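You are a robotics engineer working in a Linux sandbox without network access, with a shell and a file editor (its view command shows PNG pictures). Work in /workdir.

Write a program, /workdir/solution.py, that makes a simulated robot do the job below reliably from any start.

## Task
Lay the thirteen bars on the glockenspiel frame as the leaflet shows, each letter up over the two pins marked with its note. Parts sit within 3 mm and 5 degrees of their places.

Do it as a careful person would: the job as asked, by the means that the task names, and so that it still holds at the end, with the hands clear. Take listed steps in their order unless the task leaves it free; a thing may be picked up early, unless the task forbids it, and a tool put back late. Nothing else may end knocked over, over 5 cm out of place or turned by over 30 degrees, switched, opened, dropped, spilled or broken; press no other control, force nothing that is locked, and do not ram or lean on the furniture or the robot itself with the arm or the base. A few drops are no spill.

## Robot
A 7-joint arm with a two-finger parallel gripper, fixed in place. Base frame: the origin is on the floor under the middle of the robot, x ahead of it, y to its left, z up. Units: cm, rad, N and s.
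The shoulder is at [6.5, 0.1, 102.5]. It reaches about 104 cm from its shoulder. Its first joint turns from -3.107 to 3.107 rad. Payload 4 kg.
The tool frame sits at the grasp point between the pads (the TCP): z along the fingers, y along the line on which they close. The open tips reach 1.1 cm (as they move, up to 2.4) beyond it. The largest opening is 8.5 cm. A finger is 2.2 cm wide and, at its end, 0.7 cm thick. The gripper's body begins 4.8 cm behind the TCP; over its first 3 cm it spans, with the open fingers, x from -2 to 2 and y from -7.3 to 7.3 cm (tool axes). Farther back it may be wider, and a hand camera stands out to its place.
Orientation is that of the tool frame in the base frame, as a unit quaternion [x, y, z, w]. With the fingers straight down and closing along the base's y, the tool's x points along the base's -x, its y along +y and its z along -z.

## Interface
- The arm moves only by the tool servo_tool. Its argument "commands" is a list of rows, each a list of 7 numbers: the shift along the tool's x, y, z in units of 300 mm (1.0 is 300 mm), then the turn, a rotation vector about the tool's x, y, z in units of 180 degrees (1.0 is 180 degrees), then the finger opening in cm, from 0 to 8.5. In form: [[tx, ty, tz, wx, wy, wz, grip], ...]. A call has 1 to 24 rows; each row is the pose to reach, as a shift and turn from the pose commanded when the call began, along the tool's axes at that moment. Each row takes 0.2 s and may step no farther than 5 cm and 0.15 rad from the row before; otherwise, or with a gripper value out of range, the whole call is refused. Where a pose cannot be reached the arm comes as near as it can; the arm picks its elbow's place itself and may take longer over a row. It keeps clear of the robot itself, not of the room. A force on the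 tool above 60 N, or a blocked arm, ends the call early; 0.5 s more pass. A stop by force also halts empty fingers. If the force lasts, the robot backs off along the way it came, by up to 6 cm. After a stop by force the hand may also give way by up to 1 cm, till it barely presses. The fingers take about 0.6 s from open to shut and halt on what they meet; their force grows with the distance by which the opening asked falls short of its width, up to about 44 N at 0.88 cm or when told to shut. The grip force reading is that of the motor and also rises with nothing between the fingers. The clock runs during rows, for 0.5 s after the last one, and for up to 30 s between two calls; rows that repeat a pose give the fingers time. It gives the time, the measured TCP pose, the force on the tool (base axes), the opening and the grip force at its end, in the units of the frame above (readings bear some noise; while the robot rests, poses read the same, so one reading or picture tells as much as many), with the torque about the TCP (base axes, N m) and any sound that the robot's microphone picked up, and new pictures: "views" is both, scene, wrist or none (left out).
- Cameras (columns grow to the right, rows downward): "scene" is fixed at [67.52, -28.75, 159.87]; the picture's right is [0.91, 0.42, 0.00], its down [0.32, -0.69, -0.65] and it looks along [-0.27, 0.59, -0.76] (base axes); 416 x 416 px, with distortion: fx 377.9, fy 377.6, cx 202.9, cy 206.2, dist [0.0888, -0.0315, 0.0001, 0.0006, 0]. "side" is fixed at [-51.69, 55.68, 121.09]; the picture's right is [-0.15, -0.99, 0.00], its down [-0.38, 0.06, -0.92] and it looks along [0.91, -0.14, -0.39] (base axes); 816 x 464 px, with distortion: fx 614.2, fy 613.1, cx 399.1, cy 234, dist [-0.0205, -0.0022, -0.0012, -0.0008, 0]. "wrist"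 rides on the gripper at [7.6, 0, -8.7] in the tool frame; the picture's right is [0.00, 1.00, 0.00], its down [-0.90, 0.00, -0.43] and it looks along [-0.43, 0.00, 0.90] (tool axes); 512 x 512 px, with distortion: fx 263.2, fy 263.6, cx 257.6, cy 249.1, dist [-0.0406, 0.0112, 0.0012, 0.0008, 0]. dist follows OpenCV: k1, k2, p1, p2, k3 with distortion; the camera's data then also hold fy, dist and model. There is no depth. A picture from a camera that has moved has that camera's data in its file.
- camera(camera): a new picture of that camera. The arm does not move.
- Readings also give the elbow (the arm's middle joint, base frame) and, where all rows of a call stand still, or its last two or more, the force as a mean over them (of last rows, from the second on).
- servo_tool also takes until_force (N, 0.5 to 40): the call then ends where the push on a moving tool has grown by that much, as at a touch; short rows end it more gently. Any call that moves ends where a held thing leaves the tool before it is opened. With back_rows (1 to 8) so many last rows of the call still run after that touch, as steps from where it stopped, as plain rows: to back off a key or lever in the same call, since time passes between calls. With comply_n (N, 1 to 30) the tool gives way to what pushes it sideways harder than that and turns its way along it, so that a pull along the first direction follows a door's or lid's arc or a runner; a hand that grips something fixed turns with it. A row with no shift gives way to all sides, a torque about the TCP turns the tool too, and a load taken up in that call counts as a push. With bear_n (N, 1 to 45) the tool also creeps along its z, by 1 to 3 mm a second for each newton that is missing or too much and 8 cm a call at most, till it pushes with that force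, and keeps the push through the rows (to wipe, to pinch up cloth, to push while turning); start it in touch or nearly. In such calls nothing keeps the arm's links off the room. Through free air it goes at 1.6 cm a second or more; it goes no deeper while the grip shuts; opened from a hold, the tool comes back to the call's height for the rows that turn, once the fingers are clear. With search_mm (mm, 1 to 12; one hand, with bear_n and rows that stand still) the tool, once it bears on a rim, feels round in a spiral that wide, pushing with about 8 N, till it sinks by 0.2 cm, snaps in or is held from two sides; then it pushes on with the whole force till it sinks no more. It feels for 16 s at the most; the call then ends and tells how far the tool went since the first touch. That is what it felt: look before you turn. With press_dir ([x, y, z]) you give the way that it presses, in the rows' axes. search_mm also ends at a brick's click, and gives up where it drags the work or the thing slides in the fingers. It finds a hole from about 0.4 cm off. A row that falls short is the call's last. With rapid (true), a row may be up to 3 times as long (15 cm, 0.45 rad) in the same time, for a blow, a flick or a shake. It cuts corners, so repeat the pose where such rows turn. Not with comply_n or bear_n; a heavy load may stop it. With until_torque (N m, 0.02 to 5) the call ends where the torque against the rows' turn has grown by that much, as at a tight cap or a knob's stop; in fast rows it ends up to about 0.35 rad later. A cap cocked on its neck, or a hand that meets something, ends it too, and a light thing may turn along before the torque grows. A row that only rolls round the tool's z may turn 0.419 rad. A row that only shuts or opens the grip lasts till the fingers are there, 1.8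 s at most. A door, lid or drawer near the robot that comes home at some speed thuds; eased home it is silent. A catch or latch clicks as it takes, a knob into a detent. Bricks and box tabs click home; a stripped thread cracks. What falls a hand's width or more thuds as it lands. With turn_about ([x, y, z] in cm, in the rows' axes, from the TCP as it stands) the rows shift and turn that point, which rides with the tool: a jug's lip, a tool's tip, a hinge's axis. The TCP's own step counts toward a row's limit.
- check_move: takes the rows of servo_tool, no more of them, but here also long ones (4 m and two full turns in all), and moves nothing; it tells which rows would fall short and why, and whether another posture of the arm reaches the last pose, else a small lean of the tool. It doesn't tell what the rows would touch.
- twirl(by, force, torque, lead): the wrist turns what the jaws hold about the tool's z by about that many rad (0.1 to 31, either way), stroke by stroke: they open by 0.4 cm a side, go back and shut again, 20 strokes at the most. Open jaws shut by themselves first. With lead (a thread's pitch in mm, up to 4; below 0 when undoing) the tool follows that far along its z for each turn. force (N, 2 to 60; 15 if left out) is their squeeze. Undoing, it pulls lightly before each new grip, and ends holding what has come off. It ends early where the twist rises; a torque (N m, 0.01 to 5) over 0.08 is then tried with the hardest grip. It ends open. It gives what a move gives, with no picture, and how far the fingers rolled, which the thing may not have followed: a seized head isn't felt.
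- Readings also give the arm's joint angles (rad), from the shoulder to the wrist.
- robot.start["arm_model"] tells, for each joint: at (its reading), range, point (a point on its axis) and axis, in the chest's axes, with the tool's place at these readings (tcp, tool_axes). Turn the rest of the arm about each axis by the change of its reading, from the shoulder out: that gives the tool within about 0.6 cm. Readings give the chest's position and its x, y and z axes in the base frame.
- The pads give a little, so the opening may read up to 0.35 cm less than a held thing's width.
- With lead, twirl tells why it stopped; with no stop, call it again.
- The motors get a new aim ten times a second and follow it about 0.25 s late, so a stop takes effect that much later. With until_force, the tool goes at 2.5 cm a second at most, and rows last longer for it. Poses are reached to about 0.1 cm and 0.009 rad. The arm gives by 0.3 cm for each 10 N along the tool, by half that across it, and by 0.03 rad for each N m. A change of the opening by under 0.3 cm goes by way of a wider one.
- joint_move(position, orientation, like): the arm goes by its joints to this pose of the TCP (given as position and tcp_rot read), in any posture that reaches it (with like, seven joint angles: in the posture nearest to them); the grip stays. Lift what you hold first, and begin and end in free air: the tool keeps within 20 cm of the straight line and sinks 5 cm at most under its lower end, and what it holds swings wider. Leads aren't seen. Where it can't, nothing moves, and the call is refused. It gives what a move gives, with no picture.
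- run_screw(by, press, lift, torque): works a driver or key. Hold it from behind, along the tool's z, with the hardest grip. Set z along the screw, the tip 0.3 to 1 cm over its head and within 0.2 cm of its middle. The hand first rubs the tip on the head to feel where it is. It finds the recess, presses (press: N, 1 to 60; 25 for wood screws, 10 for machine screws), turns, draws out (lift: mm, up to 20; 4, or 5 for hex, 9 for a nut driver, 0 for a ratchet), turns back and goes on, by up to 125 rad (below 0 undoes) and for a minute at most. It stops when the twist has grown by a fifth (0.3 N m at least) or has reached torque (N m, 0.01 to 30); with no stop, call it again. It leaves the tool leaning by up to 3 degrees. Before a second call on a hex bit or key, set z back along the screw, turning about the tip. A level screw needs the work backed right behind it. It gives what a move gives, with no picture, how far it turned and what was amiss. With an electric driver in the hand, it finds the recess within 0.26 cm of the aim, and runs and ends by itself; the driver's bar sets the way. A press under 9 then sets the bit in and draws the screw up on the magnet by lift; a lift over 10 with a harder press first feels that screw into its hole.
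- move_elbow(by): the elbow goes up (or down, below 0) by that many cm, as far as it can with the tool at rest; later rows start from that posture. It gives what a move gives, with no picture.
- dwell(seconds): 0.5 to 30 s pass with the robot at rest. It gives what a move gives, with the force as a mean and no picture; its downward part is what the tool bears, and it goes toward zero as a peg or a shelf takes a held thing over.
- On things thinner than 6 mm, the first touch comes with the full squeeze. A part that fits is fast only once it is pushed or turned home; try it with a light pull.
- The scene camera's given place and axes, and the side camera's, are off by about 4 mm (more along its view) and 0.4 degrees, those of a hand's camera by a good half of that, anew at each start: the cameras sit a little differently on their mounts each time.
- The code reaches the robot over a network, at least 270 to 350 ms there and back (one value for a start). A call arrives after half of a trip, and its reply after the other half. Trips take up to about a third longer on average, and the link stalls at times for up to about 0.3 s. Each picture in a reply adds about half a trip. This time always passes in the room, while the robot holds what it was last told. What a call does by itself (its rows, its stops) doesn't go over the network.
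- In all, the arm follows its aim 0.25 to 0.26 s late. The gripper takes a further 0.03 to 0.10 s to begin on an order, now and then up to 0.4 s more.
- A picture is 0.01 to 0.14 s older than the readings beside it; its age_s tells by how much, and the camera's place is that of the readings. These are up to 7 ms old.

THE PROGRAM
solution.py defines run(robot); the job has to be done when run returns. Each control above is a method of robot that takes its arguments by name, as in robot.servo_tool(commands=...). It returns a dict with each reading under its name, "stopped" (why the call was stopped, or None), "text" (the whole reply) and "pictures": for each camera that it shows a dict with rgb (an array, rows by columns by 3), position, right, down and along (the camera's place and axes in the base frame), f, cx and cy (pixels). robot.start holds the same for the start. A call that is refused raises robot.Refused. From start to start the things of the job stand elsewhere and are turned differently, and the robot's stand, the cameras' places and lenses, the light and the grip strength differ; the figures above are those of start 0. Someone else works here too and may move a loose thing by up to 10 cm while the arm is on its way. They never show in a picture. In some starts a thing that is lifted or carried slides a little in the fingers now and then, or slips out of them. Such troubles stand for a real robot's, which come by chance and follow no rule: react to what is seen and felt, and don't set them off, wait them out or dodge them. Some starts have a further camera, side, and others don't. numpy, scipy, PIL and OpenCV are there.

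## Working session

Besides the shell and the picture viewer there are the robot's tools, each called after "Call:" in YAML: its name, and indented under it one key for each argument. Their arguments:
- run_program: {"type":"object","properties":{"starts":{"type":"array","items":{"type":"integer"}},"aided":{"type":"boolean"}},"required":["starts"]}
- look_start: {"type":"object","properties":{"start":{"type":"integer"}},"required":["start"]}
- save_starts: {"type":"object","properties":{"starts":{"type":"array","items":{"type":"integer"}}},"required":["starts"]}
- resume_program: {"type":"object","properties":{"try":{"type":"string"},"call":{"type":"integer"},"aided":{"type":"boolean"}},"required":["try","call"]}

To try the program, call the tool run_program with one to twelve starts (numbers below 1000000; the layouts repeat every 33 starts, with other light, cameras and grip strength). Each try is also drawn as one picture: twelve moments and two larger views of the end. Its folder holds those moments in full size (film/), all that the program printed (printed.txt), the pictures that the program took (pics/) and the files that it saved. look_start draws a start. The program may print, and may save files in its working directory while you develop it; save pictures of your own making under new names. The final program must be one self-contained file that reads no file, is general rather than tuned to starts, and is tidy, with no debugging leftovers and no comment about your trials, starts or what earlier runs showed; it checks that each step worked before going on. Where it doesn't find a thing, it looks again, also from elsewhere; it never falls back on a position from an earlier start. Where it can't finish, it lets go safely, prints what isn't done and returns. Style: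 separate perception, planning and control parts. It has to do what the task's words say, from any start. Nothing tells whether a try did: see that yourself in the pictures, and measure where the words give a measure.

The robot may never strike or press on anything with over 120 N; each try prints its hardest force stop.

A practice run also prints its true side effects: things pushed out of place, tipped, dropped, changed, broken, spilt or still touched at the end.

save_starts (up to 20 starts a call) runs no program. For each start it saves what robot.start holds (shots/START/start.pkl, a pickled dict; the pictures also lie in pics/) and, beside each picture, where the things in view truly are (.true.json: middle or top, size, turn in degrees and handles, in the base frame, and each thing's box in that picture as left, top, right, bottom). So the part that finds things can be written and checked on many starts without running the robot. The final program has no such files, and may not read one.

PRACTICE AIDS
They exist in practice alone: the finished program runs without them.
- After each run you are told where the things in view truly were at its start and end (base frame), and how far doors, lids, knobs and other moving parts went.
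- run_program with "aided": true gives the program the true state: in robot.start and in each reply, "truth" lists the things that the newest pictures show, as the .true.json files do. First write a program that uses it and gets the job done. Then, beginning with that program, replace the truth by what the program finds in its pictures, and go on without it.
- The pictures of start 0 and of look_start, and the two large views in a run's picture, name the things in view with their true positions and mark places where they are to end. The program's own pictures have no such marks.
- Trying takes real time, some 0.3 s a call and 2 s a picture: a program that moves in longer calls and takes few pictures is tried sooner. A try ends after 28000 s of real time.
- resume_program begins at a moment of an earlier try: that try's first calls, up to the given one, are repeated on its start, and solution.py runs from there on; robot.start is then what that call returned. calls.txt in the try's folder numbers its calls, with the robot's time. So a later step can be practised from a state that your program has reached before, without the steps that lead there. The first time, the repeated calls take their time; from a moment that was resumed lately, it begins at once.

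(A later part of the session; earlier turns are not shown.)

View /workdir/dev/a.png

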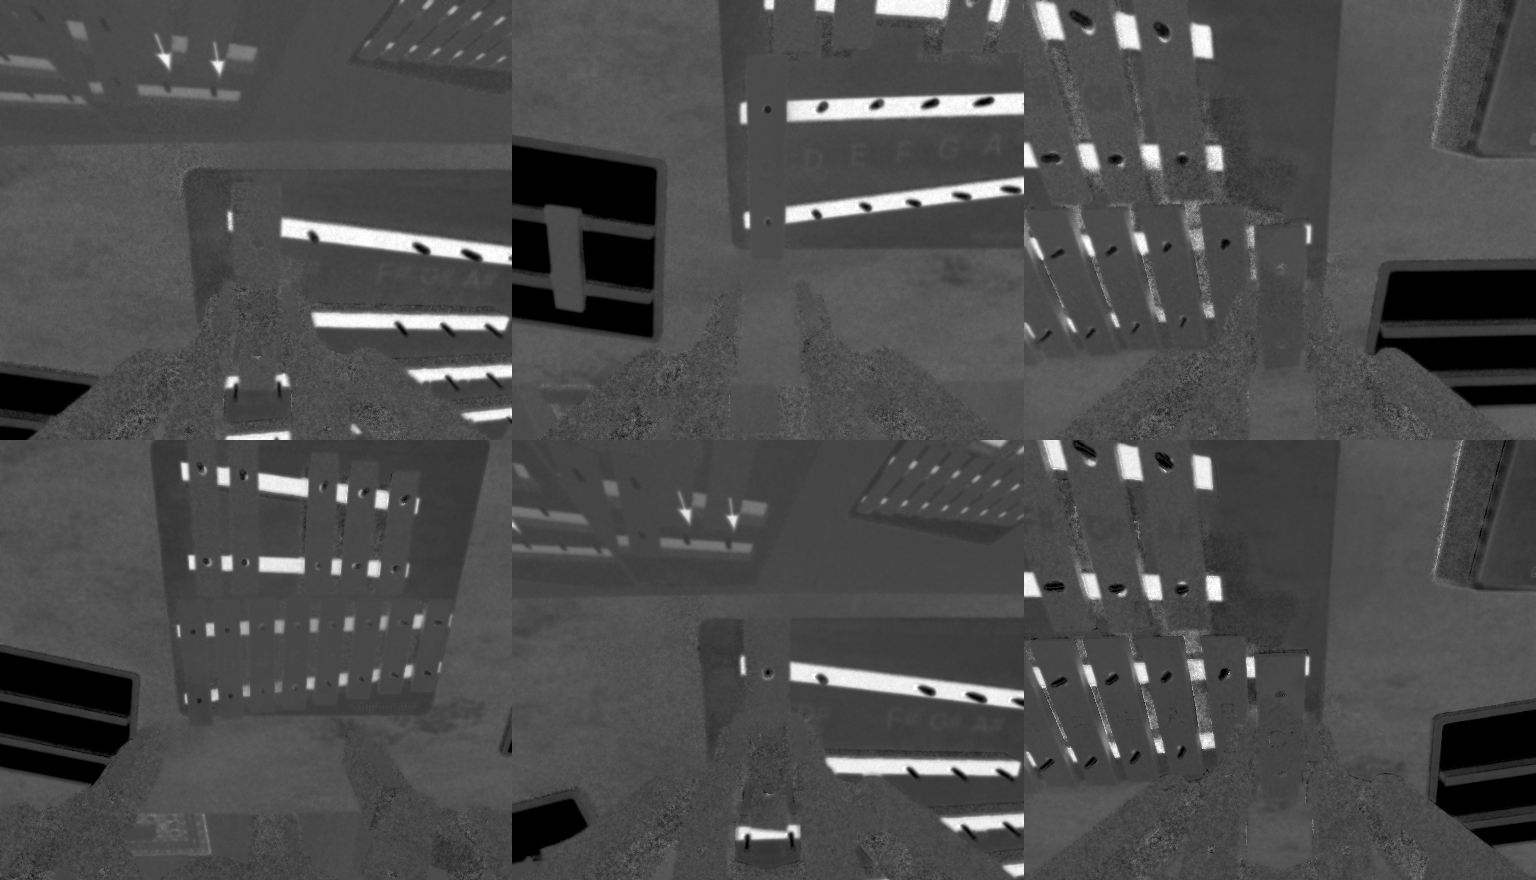

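```bash
cd /workdir; ls; ls dev runs; cat src/p0_head.py src/p1_view.py src/p2_frame.py
```

```text
dev
pics
runs
shots
solution.py
src
start0
dev:
a.png
aided1.py
aided2.py
aided3.py
b.png
build.sh
c.png
cal.pkl
d.png
ev.sh
exp4.py
explore_base.py
fit_frame.py
fit_pins.py
geo.py
lib.py
summ.py
t1.py
t10.py
t11.py
t2.py
t3.py
t4.py
t5.py
t6.py
t7.py
t8.py
t9.py
truth.py
wrap.py
x5.npy

runs:
002_start5
004_start5
005_start5
006_start0
006_start1
006_start2
006_start3
007_start10
007_start3
007_start4
007_start6
007_start7
007_start8
008_start0
008_start10
008_start11
008_start6
008_start9
009_start5
010_start5
011_start5
012_start10
012_start5
012_start6
012_start7
"""Lays the thirteen bars of a glockenspiel on their pins.

The file has four parts: what is known about the instrument and the hand,
perception, planning and control.  Lengths are in cm and angles in rad.
"""
from copy import copy
from dataclasses import dataclass, replace
from functools import cached_property, lru_cache
from itertools import product

import cv2
import numpy as np
from scipy.optimize import least_squares, linear_sum_assignment
from scipy.spatial.transform import Rotation

# =============================================================================
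# The instrument and the hand
# =============================================================================

SCALE = ["C", "C#", "D", "D#", "E", "F", "F#", "G", "G#", "A", "A#", "B", "C'"]
LEAFLET_ORDER = [n for n in SCALE if "#" in n] + [n for n in SCALE if "#" not in n]
LENGTH = {note: 11.2 * 2 ** (-step / 24) for step, note in enumerate(SCALE)}
BAR_WIDTH, BAR_THICKNESS = 2.0, 0.5
HOLE_RADIUS, HOLE_SHARE = 0.3, 0.276      # holes lie this share of the length off the middle

# Frame axes: x to the player's right, y away from the player, origin at the
# height of the felt on which the bars lie.
COLUMN = dict(zip(SCALE, [-3.5, -3, -2.5, -2, -1.5, -0.5, 0, 0.5, 1, 1.5, 2, 2.5, 3.5]))
COLUMN_PITCH = 2.9
RAILS = [(-0.024, -7.554, 0.124, 11.847), (-0.024, -2.368, 0.036, 11.759),    # x, y, turn,
         (-1.474, 2.284, -0.038, 8.859), (-1.468, 7.591, -0.129, 8.926)]      # half length
RAIL_HALF_WIDTH = 0.565
BOARD_HALF_SIZE = np.array([12.8, 11.4])
FELT_HEIGHT, PIN_HEIGHT = 2.6, 1.3        # felt over the desk, pins over the felt
RAIL_HEIGHT = 1.4                         # felt over the frame's board
REST_HEIGHT, MAT_HEIGHT = 1.7, 0.7        # a bar rest's rails and its mat, over the desk
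USUAL_DESK_HEIGHT = 76.0                  # a first guess; the height is then measured

LETTER_STROKES = {                        # polylines in a box 8 wide and 8 high
    "A": [[(0, 0), (4, 8), (8, 0)], [(1.3, 2.4), (6.7, 2.4)]],
    "B": [[(0, 0), (0, 8), (5, 8), (7, 7.2), (7, 5.2), (5, 4.2), (0, 4.2)],
          [(5, 4.2), (7.8, 3.2), (7.8, 1), (5, 0), (0, 0)]],
    "C": [[(7.7, 6.3), (6, 7.8), (3, 8), (0.8, 6.7), (0, 4), (0.8, 1.3), (3, 0), (6, 0.2), (8, 1.9)]],
    "D": [[(0, 0), (0, 8), (4, 8), (7, 6.7), (8, 4), (7, 1.3), (4, 0), (0, 0)]],
    "E": [[(7.7, 8), (0, 8), (0, 0), (8, 0)], [(0, 4.1), (7.2, 4.1)]],
    "F": [[(8, 8), (0, 8), (0, 0)], [(0, 3.8), (7.7, 3.8)]],
    "G": [[(7.7, 6.4), (6, 7.8), (3, 8), (0.8, 6.7), (0, 4), (0.8, 1.3), (3, 0), (6, 0.1),
           (8, 1.2), (8, 3.7), (4.6, 3.7)]],
    "#": [[(1.5, 0), (3.5, 8)], [(4.7, 0), (6.7, 8)], [(0, 2.4), (7.6, 2.4)], [(0.5, 5.6), (8, 5.6)]],
    "'": [[(4, 8), (4, 5.8)]],
}

TIP_LENGTH = 2.4                          # from the TCP to the ends of nearly shut fingers
FINGER_HALF_WIDTH, FINGER_THICKNESS = 1.1, 0.7
WRIST_TO_TIP = 33.35
WRIST_REACH = (27.0, 71.7)                # how near to the shoulder the wrist gets, and how far
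UP = np.array([0.0, 0.0, 1.0])


def turn(axis, angle):
    """Rotation matrix for a turn about "x", "y" or "z"."""
    return Rotation.from_euler(axis, angle).as_matrix()


def wrap(angle):
    return (angle + np.pi) % (2 * np.pi) - np.pi


@dataclass(frozen=True, eq=False)
class Pose:
    """A place and a set of axes (the columns of `axes`)."""
    at: np.ndarray
    axes: np.ndarray

    def __matmul__(self, other):
        return Pose(self.outer(other.at), self.axes @ other.axes)

    def outer(self, points):
        return np.asarray(points) @ self.axes.T + self.at

    def inner(self, points):
        return (np.asarray(points) - self.at) @ self.axes

    def inverse(self):
        return Pose(-self.at @ self.axes, self.axes.T)

    def shifted(self, by):
        return Pose(self.at + by, self.axes)

    def nudged(self, change):
        """Moved by a shift and a rotation vector, both in its own axes."""
        return self @ Pose(np.asarray(change[:3]), Rotation.from_rotvec(change[3:]).as_matrix())

    @property
    def heading(self):
        return np.arctan2(self.axes[1, 0], self.axes[0, 0])


@dataclass(frozen=True, eq=False)
class Bar:
    """A bar's x points to the top of its letter, its z out of the lettered face."""
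    note: str
    pose: Pose
    outline_score: float = 0.0
    letter_score: float = 0.0


def slot(frame, note):
    """The pose of a bar that lies on its pins."""
    half = LENGTH[note] / 2
    y = 0.12 + half if "#" in note else -0.26 - half
    return frame @ Pose(np.array([COLUMN[note] * COLUMN_PITCH, y, BAR_THICKNESS / 2]), turn("z", np.pi / 2))


@lru_cache
def pin_places():
    """Where the pins stand, in the frame's x and y."""
    origin = Pose(np.zeros(3), np.eye(3))
    return np.array([slot(origin, note).outer([end * HOLE_SHARE * LENGTH[note], 0, 0])[:2]
                     for note in SCALE for end in (-1, 1)])


# =============================================================================
# Perception: pictures
# =============================================================================

class View:
    """A picture, with the camera that took it."""

    def __init__(self, picture, finger_gap=None, mount_error=np.zeros(6)):
        self.rgb = np.asarray(picture["rgb"], np.float32)
        left, _, right = np.linalg.svd(np.array([picture[k] for k in ("right", "down", "along")]).T)
        self.stated = Pose(np.array(picture["position"], float), left @ right)
        self.camera = self.stated.nudged(mount_error)
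        self.focal = np.array([picture["f"], picture.get("fy", picture["f"])])
        self.middle = np.array([picture["cx"], picture["cy"]])
        self.distortion = picture.get("dist", np.zeros(5))
        self.finger_gap = finger_gap
        self._tones = {}

    def project(self, points, camera=None):
        """Pixels of points; those behind or far beside the camera land outside the picture."""
        local = (camera or self.camera).inner(points)
        depth = np.maximum(local[..., 2], 1e-3)
        x, y = local[..., 0] / depth, local[..., 1] / depth
        k1, k2, p1, p2, k3 = self.distortion
        r2 = np.minimum(x * x + y * y, 2.2)
        gain = 1 + r2 * (k1 + r2 * (k2 + r2 * k3))
        bent = np.stack([x * gain + 2 * p1 * x * y + p2 * (r2 + 2 * x * x),
                         y * gain + 2 * p2 * x * y + p1 * (r2 + 2 * y * y)], -1)
        return np.where(r2[..., None] < 2.2, bent * self.focal + self.middle, -1e3)

    @staticmethod
    def sample(image, pixels):
        """Values of an image at a two-dimensional array of pixels."""
        return cv2.remap(image, pixels.astype(np.float32), None, cv2.INTER_LINEAR)

    def edge_normals(self, points, tangents):
        """Pixels of points on edges, and unit vectors across these edges in the picture."""
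        pixels = self.project(points)
        along = self.project(points + 0.01 * tangents) - pixels
        across = np.stack([along[..., 1], -along[..., 0]], -1)
        return pixels, across / (np.linalg.norm(across, axis=-1, keepdims=True) + 1e-9)

    def flatten(self, image, plane, half_size, per_cm):
        """The image as it lies on a plane (columns along x, rows along y), and where it is seen."""
        x, y = (np.arange(-round(h * per_cm), round(h * per_cm) + 1) / per_cm for h in half_size)
        x, y = np.meshgrid(x, y)
        pixels = self.project(plane.outer(np.stack([x, y, 0 * x], -1)))
        return self.sample(image, pixels), self.sample(self.clear, pixels)

    @cached_property
    def clear(self):
        """1 where the picture shows the room, 0 at its border and on the hand."""
        mask = np.zeros(self.rgb.shape[:2], np.float32)
        mask[3:-3, 3:-3] = 1
        if self.finger_gap is not None:
            tip, base = 0.042 * self.finger_gap - 0.01, 0.047 * self.finger_gap
            half = np.array([(0, 0.67), (base, 0.67), (base, 0.44), (tip, 0.24), (tip, 0.07), (tip + 0.15, 0.09),
                             (tip + 0.26, 0.32), (tip + 0.46, 0.32), (tip + 1.3, 0.9), (1.3, 1.3), (0, 1.3)])
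            for side in (-1, 1):
                cv2.fillPoly(mask, [np.int32(half * [side, 1] * self.focal + self.middle)], 0)
        return mask

    def without(self, bars):
        """The same view, with the parts that bars cover no longer clear."""
        view = copy(self)
        view.clear = self.clear.copy()
        for bar in bars:
            half = np.array([LENGTH[bar.note], BAR_WIDTH, BAR_THICKNESS]) / 2 + 0.05
            corners = self.project(bar.pose.outer(half * list(product((-1, 1), repeat=3))))
            if corners.min() > -1e3:
                cv2.fillConvexPoly(view.clear, cv2.convexHull(np.int32(np.round(corners))), 0)
        return view

    def tone(self, blur):
        """Smoothed logarithmic colour, in which an edge is as strong in shadow as in light."""
        if blur not in self._tones:
            self._tones[blur] = cv2.GaussianBlur(np.log(self.rgb + 20), (0, 0), blur)
        return self._tones[blur]

    @cached_property
    def redness(self):
        red, green, _ = cv2.split(self.rgb + 4)
        return (red - green) / (red + green)

    @cached_property
    def felt(self):
        """How much each pixel looks like the frame's red felt, from 0 to 1."""
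        _, green, blue = cv2.split(self.rgb + 8)
        return np.clip((self.redness - 0.28) / 0.15, 0, 1) * np.clip((blue / green - 0.55) / 0.2, 0, 1)

    @cached_property
    def greenness(self):
        """How much each pixel looks like the mat of a bar rest, from 0 to 1."""
        _, green, blue = cv2.split(self.rgb + 4)
        return np.clip((-self.redness - 0.06) / 0.08, 0, 1) * np.clip((1 - blue / green) / 0.08, 0, 1)

    @cached_property
    def greyness(self):
        """How colourless each pixel is, from 0 to 1.  Bars are, and what they lie on is not."""
        rgb = cv2.GaussianBlur(self.rgb, (0, 0), 1.0)
        saturation = np.ptp(rgb, axis=2) / (rgb.max(axis=2) + 6)
        return np.clip((0.42 - saturation) / 0.27, 0, 1)


# =============================================================================
# Perception: the frame
# =============================================================================

def level_pose(x, y, z, heading):
    return Pose(np.array([x, y, z], float), turn("z", heading))


def rail_poses():
    return [(level_pose(x, y, 0, angle), half) for x, y, angle, half in RAILS]


@lru_cache
def rail_outline():
    """Points round the tops of the rails, and tangents there, in the frame's axes."""
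    points, tangents = [], []
    for rail, half in rail_poses():
        for side in (-1, 1):
            edge = [(t * half, side * RAIL_HALF_WIDTH, 0) for t in np.linspace(-0.96, 0.96, 36)]
            end = [(side * half, t * RAIL_HALF_WIDTH, 0) for t in np.linspace(-0.55, 0.55, 6)]
            points += list(rail.outer(edge + end))
            tangents += [side * rail.axes[:, 0]] * len(edge) + [-side * rail.axes[:, 1]] * len(end)
    return np.array(points), np.array(tangents)


def search_frame(view, middle, radius):
    """The frame's rough pose near a point at felt height, and how well its rails match there."""
    per_cm, size = 3, 17
    felt = np.multiply(*view.flatten(view.felt, Pose(middle, np.eye(3)), (radius + size,) * 2, per_cm))
    x, y = np.meshgrid(*[np.arange(-size * per_cm, size * per_cm + 1) / per_cm] * 2)
    grid = np.stack([x, y, 0 * x], -1)
    best = (0.0, None)
    for heading in np.radians(np.arange(0, 360, 3)):
        local = grid @ turn("z", heading)
        on_board = (np.abs(local[..., :2]) < BOARD_HALF_SIZE + 1).all(-1)
        on_rails = np.any([(np.abs(rail.inner(local)[..., :2]) < (half, RAIL_HALF_WIDTH + 0.1)).all(-1)
                           for rail, half in rail_poses()], axis=0)
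        between = on_board & ~on_rails
        template = np.float32(on_rails / on_rails.sum() - between / between.sum())
        _, score, _, (col, row) = cv2.minMaxLoc(cv2.matchTemplate(felt, template, cv2.TM_CCORR))
        if score > best[0]:
            at = middle + [col / per_cm - radius, row / per_cm - radius, 0]
            best = (score, Pose(at, turn("z", heading)))
    return best[1], best[0]


def measure_rail_edges(view, frame, reach):
    """Where the felt ends, looked for within `reach` pixels of where `frame` puts it."""
    points, tangents = rail_outline()
    pixels, outward = view.edge_normals(frame.outer(points), tangents @ frame.axes.T)
    steps, span = np.arange(-reach - 2, reach + 2.01, 0.25), 14
    lines = pixels[:, None] + steps[:, None] * outward[:, None]
    redness = view.sample(view.redness, lines)
    drops = (redness[:, :-span] - redness[:, span:]) * (redness[:, :-span] > 0.42)
    start = drops.argmax(1)
    found = (drops.max(1) > 0.22) & (view.sample(view.clear, lines).min(1) > 0.99)
    index = np.flatnonzero(found)
    rgb = view.sample(view.rgb, lines)[index[:, None], start[index, None] + np.arange(span + 1)] + 3
    excess = rgb[..., 0] - rgb[..., 1] * rgb[:, -1:, 0] / rgb[:, -1:, 1]
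    covered = np.clip(excess / np.maximum(excess[:, :1], 1), 0, 1).sum(1) - 0.5
    offset = steps[start[index]] + 0.25 * covered
    return index, pixels[index] + offset[:, None] * outward[index], outward[index]


def fit_frame(views, frame, reaches=(8, 4, 2), calibrate=False):
    """Fits the frame to the edges of its rails.

    With `calibrate`, the frame's height and the hand camera's mounting error are fitted too, and
    the views are corrected.  Returns the frame, that error, and the share of the visible edge
    points that agree with the fit.
    """
    points = rail_outline()[0]
    spread = np.array([1, 1, 0.1, 2, 0.3, 0.3, 0.3, 0.01, 0.01, 0.01])[:10 if calibrate else 3]

    def unpack(x):
        lift = x[3] if calibrate else 0
        cameras = [view.stated.nudged(x[4:]) if calibrate else view.camera for view in views]
        return frame.nudged([x[0], x[1], lift, 0, 0, x[2]]), cameras

    def misses(x, edges):
        pose, cameras = unpack(x)
        return np.concatenate([((view.project(pose.outer(points[index]), camera) - pixels) * across).sum(1)
                               for view, camera, (index, pixels, across) in zip(views, cameras, edges)])

    x = np.zeros(len(spread))
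    for reach in reaches:
        edges = [measure_rail_edges(view, unpack(x)[0], reach) for view in views]
        x = least_squares(lambda x: np.r_[misses(x, edges), 0.3 * x / spread], x, x_scale=spread,
                          loss="cauchy", f_scale=max(0.4, reach / 4)).x
        for view, camera in zip(views, unpack(x)[1]):
            view.camera = camera
    pose = unpack(x)[0]
    visible = sum((view.sample(cv2.erode(view.clear, np.ones((7, 7))), view.project(pose.outer(points))[None]) > 0.99).sum()
                  for view in views)
    return pose, x[4:], (np.abs(misses(x, edges)) < 1).sum() / max(visible, 30)
```

```bash
cd /workdir; cat src/p3_bars.py src/p4_plan.py
```

```text
# =============================================================================
# Perception: the bars
# =============================================================================

CLEAR_OUTLINE, LEGIBLE = 0.42, 0.6        # least scores for an outline and for a letter
LETTER_PER_CM, LETTER_HALF_SIZE = 20, (0.85, 0.75)
FACE_POINTS = np.array([(x, y, 0) for x in np.linspace(-0.44, 0.44, 9) for y in (-0.6, 0.6)])   # x: share of length


@lru_cache
def bar_outline():
    """Points on a bar's edges (x as a share of its length), their tangents and weights,
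    and the normals of the two faces that meet there."""
    x, y, z = np.eye(3)
    half_width, half_thickness = BAR_WIDTH / 2, BAR_THICKNESS / 2
    rows = []
    for face in (-1, 1):
        for side in (-1, 1):
            rows += [(t, side * half_width * y + face * half_thickness * z, x, 1.0, face * z, side * y)
                     for t in np.linspace(-0.46, 0.46, 14)]
            rows += [(side / 2, t * y + face * half_thickness * z, y, 1.5, face * z, side * x)
                     for t in np.linspace(-0.7, 0.7, 5)]
            rows += [(side / 2, face * half_width * y, z, 1.5, face * y, side * x)]
            rows += [(side * HOLE_SHARE, np.array([HOLE_RADIUS * np.cos(a), HOLE_RADIUS * np.sin(a), face * half_thickness]),
                      np.array([-np.sin(a), np.cos(a), 0]), 1.0, face * z, face * z) for a in np.arange(8) * np.pi / 4]
    return [np.array(column) for column in zip(*rows)]


def outline_scores(views, places, axes, lengths, blur):
    """For each of many poses of a bar, how well the pictures show edges round a grey face, from 0 to 1."""
    share, offset, tangent, weight, first_face, second_face = bar_outline()
    to_outer = axes.transpose(0, 2, 1)
    local = offset + (lengths[:, None] * share)[..., None] * [1, 0, 0]
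    points = local @ to_outer + places[:, None]
    face = (FACE_POINTS * np.c_[lengths, np.ones((len(lengths), 2))][:, None]) @ to_outer + places[:, None]
    edges, edges_seen, grey, face_seen = 0.0, 0.0, 1.0, 1.0
    for view in views:
        sight = ((view.camera.at - places)[:, None] @ axes) - local
        sight /= np.linalg.norm(sight, axis=-1, keepdims=True)
        facing, facing_too = (sight * first_face).sum(-1), (sight * second_face).sum(-1)
        pixels, across = view.edge_normals(points, tangent @ to_outer)
        shown = weight * np.clip(2 * np.maximum(facing, facing_too), 0, 1) * view.sample(view.clear, pixels)
        tone, step = view.tone(blur), 1.2 * blur * across
        contrast = np.linalg.norm(view.sample(tone, pixels + step) - view.sample(tone, pixels - step), axis=-1)
        edges += (shown * contrast / (contrast + 0.3)).sum(1)
        edges_seen += shown.sum(1)
        pixels = view.project(face)
        shown = view.sample(view.clear, pixels)
        grey += (shown * view.sample(view.greyness, pixels)).sum(1)
        face_seen += shown.sum(1)
    return edges / np.maximum(edges_seen, 30) * (0.25 + 0.75 * grey / face_seen)


def fit_bar(views, pose, length, spread, length_spread=0.0, rounds=12, tries=120):
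    """Fits a bar to its edges by a shrinking random search.

    `spread` tells how far its pose may be off: three shifts and three turns in the bar's own axes.
    Returns the pose, the length and the outline score.
    """
    spread = np.r_[spread, length_spread]
    free = np.flatnonzero(spread)
    random = np.random.default_rng(0)
    mean, scatter = np.zeros(len(free)), np.eye(len(free))
    for round_ in range(rounds):
        draws = mean + random.standard_normal((tries, len(free))) @ np.linalg.cholesky(scatter).T
        draws[0] = mean
        change = np.zeros((tries, 7))
        change[:, free] = draws * spread[free]
        scores = outline_scores(views, pose.outer(change[:, :3]),
                                pose.axes @ Rotation.from_rotvec(change[:, 3:6]).as_matrix(),
                                length + change[:, 6], blur=2.0 if round_ < rounds // 3 else 1.0)
        best = np.argsort(0.002 * (draws ** 2).sum(1) - scores)[:tries // 8]
        scatter = 0.3 * scatter + 0.7 * (draws[best] - mean).T @ (draws[best] - mean) / len(best)
        mean = draws[best].mean(0)
    return pose.nudged(change[0, :6]), length + change[0, 6], scores[0]


@lru_cache
def letter_template(note):
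    """A note's print as it lies on its bar: light on the black sharps, dark on the naturals."""
    if "#" in note:
        boxes, half_height, pen = [(-0.68, -0.02), (0.14, 0.72)], 0.39, 0.15
    elif len(note) == 2:
        boxes, half_height, pen = [(-0.55, 0.3), (0.5, 0.62)], 0.48, 0.15
    else:
        half = {"A": 0.45, "C": 0.43, "G": 0.44, "D": 0.39}.get(note, 0.36)
        boxes, half_height, pen = [(-half, half)], 0.48, 0.15
    fine = 5 * LETTER_PER_CM
    size = np.round(np.multiply(LETTER_HALF_SIZE, LETTER_PER_CM)).astype(int) * 2 + 1
    canvas = np.zeros(5 * size[::-1], np.float32)
    for sign, (left, right) in zip(note, boxes):
        for stroke in LETTER_STROKES[sign]:
            points = np.array(stroke) / 8 * [right - left, 2 * half_height] + [left, -half_height]
            cv2.polylines(canvas, [np.int32(points * fine + 2.5 * size)], False, 1, round(pen * fine))
    template = cv2.GaussianBlur(cv2.resize(canvas, size, interpolation=cv2.INTER_AREA), (0, 0), 1.0)
    return stroke_contrast(template if "#" in note else -template)


def stroke_contrast(patch):
    return patch - cv2.GaussianBlur(patch, (0, 0), 0.25 * LETTER_PER_CM, borderType=cv2.BORDER_REFLECT)


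def letter_scores(views, pose, notes):
    """How well the face along the pose's z shows each note's letter, upright, from -1 to 1."""
    face = pose @ Pose(UP * BAR_THICKNESS / 2, turn("z", -np.pi / 2))
    scores = np.zeros(len(notes))
    for view in views:
        patch, seen = view.flatten(view.tone(0.5), face, LETTER_HALF_SIZE, LETTER_PER_CM)
        sight = face.inner(view.camera.at)
        if seen.mean() > 0.7 and sight[2] > 0.3 * np.linalg.norm(sight):
            patch = stroke_contrast(patch.mean(2))
            scores = np.maximum(scores, [
                cv2.matchTemplate(patch, letter_template(n)[2:-2, 2:-2], cv2.TM_CCOEFF_NORMED).max() for n in notes])
    return scores


def bar_candidates(view, plane, radius):
    """Level poses on a plane where a picture shows two edges a bar's width apart, with grey between."""
    per_cm, size = 6, 5
    reach = (radius + size,) * 2
    tone, seen = view.flatten(view.tone(1.0), plane, reach, per_cm)
    grey = view.flatten(view.greyness, plane, reach, per_cm)[0] * seen
    slope_x, slope_y = (cv2.Sobel(tone, cv2.CV_32F, *order) / 4 for order in ((1, 0), (0, 1)))
    seen = cv2.erode(seen, np.ones((3, 3)))
    x, y = np.meshgrid(*[np.arange(-size * per_cm, size * per_cm + 1) / per_cm] * 2)
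    headings, responses = np.radians(np.arange(0, 180, 5)), []
    for heading in headings:
        cos, sin = np.float32([np.cos(heading), np.sin(heading)])
        contrast = np.linalg.norm(slope_y * cos - slope_x * sin, axis=-1)
        contrast = seen * contrast / (contrast + 0.3)

        def band(image, offset, half_width):
            inside = (np.abs(x * cos + y * sin) < 4) & (np.abs(y * cos - x * sin - offset) < half_width)
            return cv2.matchTemplate(image, np.float32(inside / inside.sum()), cv2.TM_CCORR)

        edges = np.minimum(band(contrast, -1, 0.17), band(contrast, 1, 0.17)) - band(contrast, 0, 0.5)
        stands_out = band(grey, 0, 0.6) - np.maximum(band(grey, -1.6, 0.3), band(grey, 1.6, 0.3))
        responses.append(edges + 0.3 * band(grey, 0, 0.6) + 0.2 * stands_out)
    response, best_heading = np.max(responses, axis=0), headings[np.argmax(responses, axis=0)]
    x, y = np.meshgrid(*[(np.arange(len(response)) - (len(response) - 1) / 2) / per_cm] * 2)
    grid, found = np.stack([x, y, 0 * x], -1), []
    while response.max() > 0.25 and len(found) < 20:
        peak = np.unravel_index(response.argmax(), response.shape)
        found.append(level_pose(*grid[peak], best_heading[peak]))
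        alike = np.abs(np.sin(best_heading - best_heading[peak])) < 0.3
        response[alike & (np.abs(found[-1].inner(grid)[..., :2]) < (4.5, 1.0)).all(-1)] = 0
    return [plane @ pose for pose in found]


def clash(first, second):
    """Whether two bars, each given by pose and length, would run through each other."""
    core = first[0].outer(FACE_POINTS * [first[1], 1, 1])
    inside = (np.abs(second[0].inner(core)) < (second[1] / 2, BAR_WIDTH / 2, 0.3)).all(1)
    return inside.sum() >= 2


def fit_unknown_bar(views, seed):
    """The pose, length and outline score of a bar near a seed, however it lies."""
    sight = views[0].camera.at - seed.at
    starts = [seed.shifted(sight / sight[2] * rise) for rise in (-1.3, 0, 1.3)]
    fits = [fit_bar(views, start, 9.6, (1.2, 0.3, 0.6, 0.3, 0.12, 0.05), 1.0, rounds=9) for start in starts]
    pose, length, _ = max(fits, key=lambda fit: fit[2])
    return fit_bar(views, pose, length, (0.5, 0.15, 0.25, 0.2, 0.06, 0.02), 0.7, rounds=15)


def name_bars(views, fits, unplaced):
    """Gives fitted bars their notes, each at most once, by their lengths and letters.

    A bar that shows no letter can only be one of the `unplaced` notes, and is taken to lie face down.
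    """
    turns = [np.eye(3), turn("z", np.pi), turn("x", np.pi), turn("y", np.pi)]
    options, costs = [], np.zeros((len(fits), len(SCALE)))
    for row, (pose, length, score) in enumerate(fits):
        poses = sorted((Pose(pose.at, pose.axes @ t) for t in turns), key=lambda p: p.axes[2, 2])
        letters = np.array([letter_scores(views, p, SCALE) for p in poses])
        legible = letters.max() > LEGIBLE
        options.append([Bar(note, poses[column.argmax() if legible else 0], score, column.max())
                        for note, column in zip(SCALE, letters.T)])
        doubt = 5 * (letters.max() - letters.max(0)) if legible else np.where(np.isin(SCALE, unplaced), 0.7, 9)
        costs[row] = ((length - np.array([LENGTH[n] for n in SCALE])) / 0.7) ** 2 + doubt - 2.5 * score
    costs = np.minimum(costs, 0)
    return [options[row][col] for row, col in zip(*linear_sum_assignment(costs)) if costs[row, col] < 0]


def find_bars(views, plane, radius, known):
    """The bars that lie near a plane, from pictures taken at several places."""
    expected = [bar for bar in known.values() if (np.abs(plane.inner(bar.pose.at)) < radius + 5).all()]
    confirmed = [bar for bar in (follow_bar(views, b.note, b.pose, (0.15, 0.1, 0.1, 0.03, 0.02, 0.02), retry=False)
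                                 for b in expected) if bar]
    fits = [(bar.pose, LENGTH[bar.note], bar.outline_score) for bar in confirmed]
    for seed in bar_candidates(views[0], plane, radius):
        pixel = views[0].project(seed.at)
        if not any(abs(seed.axes[:, 0] @ pose.axes[:, 0]) > 0.98 and score > 0.55 and np.linalg.norm(
                views[0].project(pose.outer(np.outer(np.linspace(-8, 8, 50), (1, 0, 0)))) - pixel, axis=1).min() < 6
                   for pose, _, score in fits):
            fits.append(fit_unknown_bar(views, seed))
    kept = []
    for fit in sorted(fits, key=lambda fit: -fit[2]):
        if fit[2] > CLEAR_OUTLINE and not any(clash(fit, other) for other in kept):
            kept.append(fit)
    return name_bars(views, kept, [note for note in SCALE if note not in known or known[note] in expected])


def follow_bar(views, note, pose, spread, retry=True):
    """The bar with this note near a pose at which it is expected, letter up, or None."""
    for widen in (1, 3) if retry else (1,):
        found, _, score = fit_bar(views, pose, LENGTH[note], np.multiply(spread, widen), rounds=18)
        letters = letter_scores(views, found, SCALE)
        own = letters[SCALE.index(note)]
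        if score > CLEAR_OUTLINE and own > max(LEGIBLE, letters.max() - 0.04):
            return Bar(note, found, score, own)
    return None


def find_rests(views, plane, radius):
    """The middles of the green bar rests that the pictures show on a plane."""
    votes = sum(np.multiply(*view.flatten(view.greenness, plane, (radius, radius), 1)) for view in views)
    cover = cv2.blur(np.minimum(votes, 1), (17, 17))
    middles = []
    while cover.max() > 0.12 and len(middles) < 4:
        row, col = np.unravel_index(cover.argmax(), cover.shape)
        rows, cols = np.indices(cover.shape)
        near = np.hypot(rows - row, cols - col) < 20
        weights = np.minimum(votes, 1) * near
        middles.append(plane.outer([np.average(cols, weights=weights) - radius,
                                    np.average(rows, weights=weights) - radius, 0]))
        cover[np.hypot(rows - row, cols - col) < 26] = 0
    return middles


def find_bare_desk(views, plane, half_size, ignore):
    """The middle of a patch, near the plane's origin, where two pictures agree on bare desk."""
    per_cm, reach = 3, np.array([22, 12])
    patches, seen = zip(*(view.flatten(view.tone(1.0), plane, reach, per_cm) for view in views))
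    first, second = (p.mean(2) - cv2.GaussianBlur(p.mean(2), (0, 0), per_cm) for p in patches)
    both, one, two = (cv2.blur(p, (3 * per_cm,) * 2) for p in (first * second, first ** 2, second ** 2))
    agreement = np.clip(both / np.sqrt(one * two + 1e-7), 0, 0.6) / 0.6 * seen[0] * seen[1]
    grid = np.dstack([*(np.indices(first.shape)[::-1] / per_cm - reach[:, None, None]), 0 * first])
    agreement[(np.abs(ignore.pose.inner(plane.outer(grid))) < (LENGTH[ignore.note] / 2 + 2, 3, 3)).all(-1)] = 0.9
    bare = cv2.blur(agreement, tuple(2 * per_cm * np.array(half_size) + 1), borderType=cv2.BORDER_CONSTANT)
    best = np.unravel_index((bare - 0.01 * np.linalg.norm(grid, axis=-1)).argmax(), bare.shape)
    return plane.outer(grid[best]), bare[best]


# =============================================================================
# Planning.  Hand poses are those of the point between the finger ends.
# =============================================================================

CAMERA_IN_HAND = np.array([7.6, 0.0, -8.7 - TIP_LENGTH])
CLEAR_SIGHT = np.array([-0.14, 0.0, 1.0])     # a line of sight well clear of the fingers
DEEP_GRIP = 0.75                              # finger ends this far under a bar hold it firmly
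LEANS = np.radians(np.arange(0, 42, 3))
FLIP_LEANS = np.radians([55, -48])            # of the hand, before and after it turns a bar over
ON_EDGE = 0.65                                # a bar whose face points less upward or downward than this


@dataclass(frozen=True, eq=False)
class Grasp:
    hand: Pose
    opening: float
    width: float                              # of the bar between the fingers
    spare: float                              # the grip still holds if the hand stops this much higher
    direct: bool                              # the bar can go from this grip straight to its pins


def hand_axes(heading, lean=0.0, roll=0.0):
    """Fingers down and the camera towards `heading`; a lean points the fingers that way too."""
    return turn("z", heading) @ turn("x", np.pi) @ turn("y", lean) @ turn("x", roll)


def corner_drop(hand, gap=0.0):
    """How far the lowest corner of the fingers lies under the hand's point."""
    return FINGER_HALF_WIDTH * abs(hand.axes[2, 0]) + (gap / 2 + FINGER_THICKNESS) * abs(hand.axes[2, 1])


def at_height(pose, height):
    return Pose(np.r_[pose.at[:2], height], pose.axes)


def is_seated(bar, frame):
    miss = slot(frame, bar.note).inverse() @ bar.pose
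    return bool((np.abs(miss.at) < (0.3, 0.3, 0.4)).all() and np.abs(miss.heading) < 0.06 and miss.axes[2, 2] > 0.994)


class Planner:
    def __init__(self, shoulder):
        self.shoulder = shoulder

    def bearing(self, point):
        return np.arctan2(*(point - self.shoulder)[1::-1])

    def reaches(self, hand):
        """Whether the arm stretches that far, and the wrist turns that way with room to spare."""
        wrist = hand.at - WRIST_TO_TIP * hand.axes[:, 2]
        heading = np.arctan2(hand.axes[0, 1], -hand.axes[1, 1])
        return (WRIST_REACH[0] < np.linalg.norm(wrist - self.shoulder) < WRIST_REACH[1]
                and abs(wrap(heading - self.bearing(hand.at))) < 2.0)

    def viewpoint(self, target, heading, height, lean=0.1, roll=0.0):
        """The hand `height` over a target, so that its camera sees it clear of the fingers, or None."""
        for more in sorted(np.r_[LEANS, -LEANS], key=abs):
            axes = hand_axes(heading, lean + more, roll)
            camera, sight = axes @ CAMERA_IN_HAND, axes @ CLEAR_SIGHT
            hand = Pose(target - camera + sight * (height + camera[2]) / sight[2], axes)
            if self.reaches(hand):
                return hand
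        return None

    def grasp(self, bar, frame, others, failed):
        """The best way to take a bar, unlike the grasps that have `failed`, or None."""
        on_edge = abs(bar.pose.axes[2, 2]) < ON_EDGE
        closing, width = (bar.pose.axes[:, 2], BAR_THICKNESS) if on_edge else (bar.pose.axes[:, 1], BAR_WIDTH)
        half_height = (BAR_WIDTH + BAR_THICKNESS - width) / 2
        down = closing * closing[2] - UP
        options = []
        for side, lean, along, room in product((1, -1), np.r_[LEANS, -LEANS[3::3]], (0, -1.2, 1.2, -2.8, 2.8), (1.2, 0.5)):
            y, z = side * closing, down / np.linalg.norm(down)
            middle = bar.pose.outer([along, 0, 0])
            hand = Pose(middle, np.stack([np.cross(y, z), y, z], 1) @ turn("y", lean))
            if not self.reaches(hand.shifted(4 * UP)):
                continue
            clearance = finger_clearance(hand, width + room, frame, others)
            depth = min(half_height + DEEP_GRIP - FINGER_HALF_WIDTH * abs(np.sin(lean)), clearance)
            hand = hand.shifted(depth * z)
            bite = depth + half_height + 0.5 * FINGER_HALF_WIDTH * abs(np.sin(lean))
            if bite < 0.25:
                continue
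            final = slot(frame, bar.note) @ bar.pose.inverse() @ hand
            direct = (not on_edge and bar.pose.axes[2, 2] > 0 and final.axes[2, 2] < -0.75
                      and self.reaches(final.shifted(3 * UP)))
            cost = 0.15 * abs(along) + 0.8 * abs(lean) - min(bite, 1.0) - 0.4 * room - 1.5 * direct
            cost += 0.6 * sum(np.linalg.norm((hand.at - old.hand.at)[:2]) < 0.7 for old in failed)
            options.append((cost, Grasp(hand, width + room, width, bite - 0.25, direct)))
        return min(options, key=lambda option: option[0])[1] if options else None

    def set_down(self, bar, held, place):
        """The hand that lays a held bar on the desk along the x of `place`, or None.

        A bar that stands on its edge is left leaning away from the frame, so that it falls flat.
        """
        if abs(bar.pose.axes[2, 2]) < ON_EDGE:
            poses = [place.shifted(UP) @ Pose(np.zeros(3), turn("x", 0.6) @ turn("z", swing) @ turn("x", roll))
                     for swing in (0, np.pi) for roll in (-np.pi / 2, np.pi / 2)]
        else:
            poses = [place.shifted(UP * BAR_THICKNESS / 2) @ Pose(np.zeros(3), turn("z", swing) @ turn("x", roll))
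                     for swing in (0, np.pi) for roll in (0, np.pi)]
        hands = [pose @ held.inverse() for pose in sorted(poses, key=lambda pose: -pose.axes[2, 2])]
        return next((hand for hand in hands if hand.axes[2, 2] < -0.6 and self.reaches(hand)), None)

    def flip_heading(self, bar):
        """The way along a bar in which the hand can turn it over, or None."""
        ways = [np.arctan2(*(sign * bar.pose.axes[1::-1, 0])) for sign in (1, -1)]
        ways.sort(key=lambda way: -wrap(way - self.bearing(bar.pose.at)))
        return next((way for way in ways if all(self.reaches(Pose(bar.pose.at + 4 * UP, hand_axes(way, lean)))
                                                for lean in FLIP_LEANS)), None)


def on_corner(point, heading, lean):
    """The hand with the finger corners that are farthest from its camera at a point."""
    axes = hand_axes(heading, lean)
    return Pose(point + FINGER_HALF_WIDTH * axes[:, 0], axes)


def flip_arc(start, heading, half_length, desk):
    """Hand poses that tip over a bar which stands on its end, held by the finger corners at `start`."""
    first, last = np.radians([103, 165])
    poses = []
    for share in np.linspace(0.25, 1, 4):
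        angle = first + share * (last - first)
        away = 1.3 * half_length * (np.cos(first) - np.cos(angle))
        sink = (start[2] - desk) * (np.sin(angle) / np.sin(first) - 1)
        poses.append(on_corner(start + turn("z", heading) @ [away, 0, sink], heading, FLIP_LEANS[1] * (1 - 0.7 * share)))
    return poses


def finger_clearance(hand, opening, frame, others):
    """How far open fingers can go down from a pose before they meet the desk, the frame or other bars."""
    ends = hand.outer([(x, side * (opening / 2 + y), 0) for x in np.linspace(-1.1, 1.1, 7)
                       for side in (-1, 1) for y in (0.05, 0.3, 0.55)])
    local = frame.inner(ends)
    ground = np.full(len(ends), 0.03 - FELT_HEIGHT)
    ground[(np.abs(local[:, :2]) < BOARD_HALF_SIZE + 0.1).all(1)] = 0.1 - RAIL_HEIGHT
    for rail, half in rail_poses():
        ground[(np.abs(rail.inner(local)[:, :2]) < (half, RAIL_HALF_WIDTH)).all(1)] = 0.0
    ground[(np.linalg.norm(local[:, None, :2] - pin_places(), axis=-1) < 0.35).any(1)] = PIN_HEIGHT + 0.1
    for other in others:
        inside = other.pose.inner(ends + np.outer(other.pose.at[2] - ends[:, 2], UP))
        covered = (np.abs(inside[:, :2]) < (LENGTH[other.note] / 2, BAR_WIDTH / 2)).all(1)
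        top = other.pose.outer(inside * [1, 1, 0])[:, 2] + BAR_THICKNESS / 2 - frame.at[2]
        ground = np.where(covered, np.maximum(ground, top), ground)
    return (local[:, 2] - ground).min()
```

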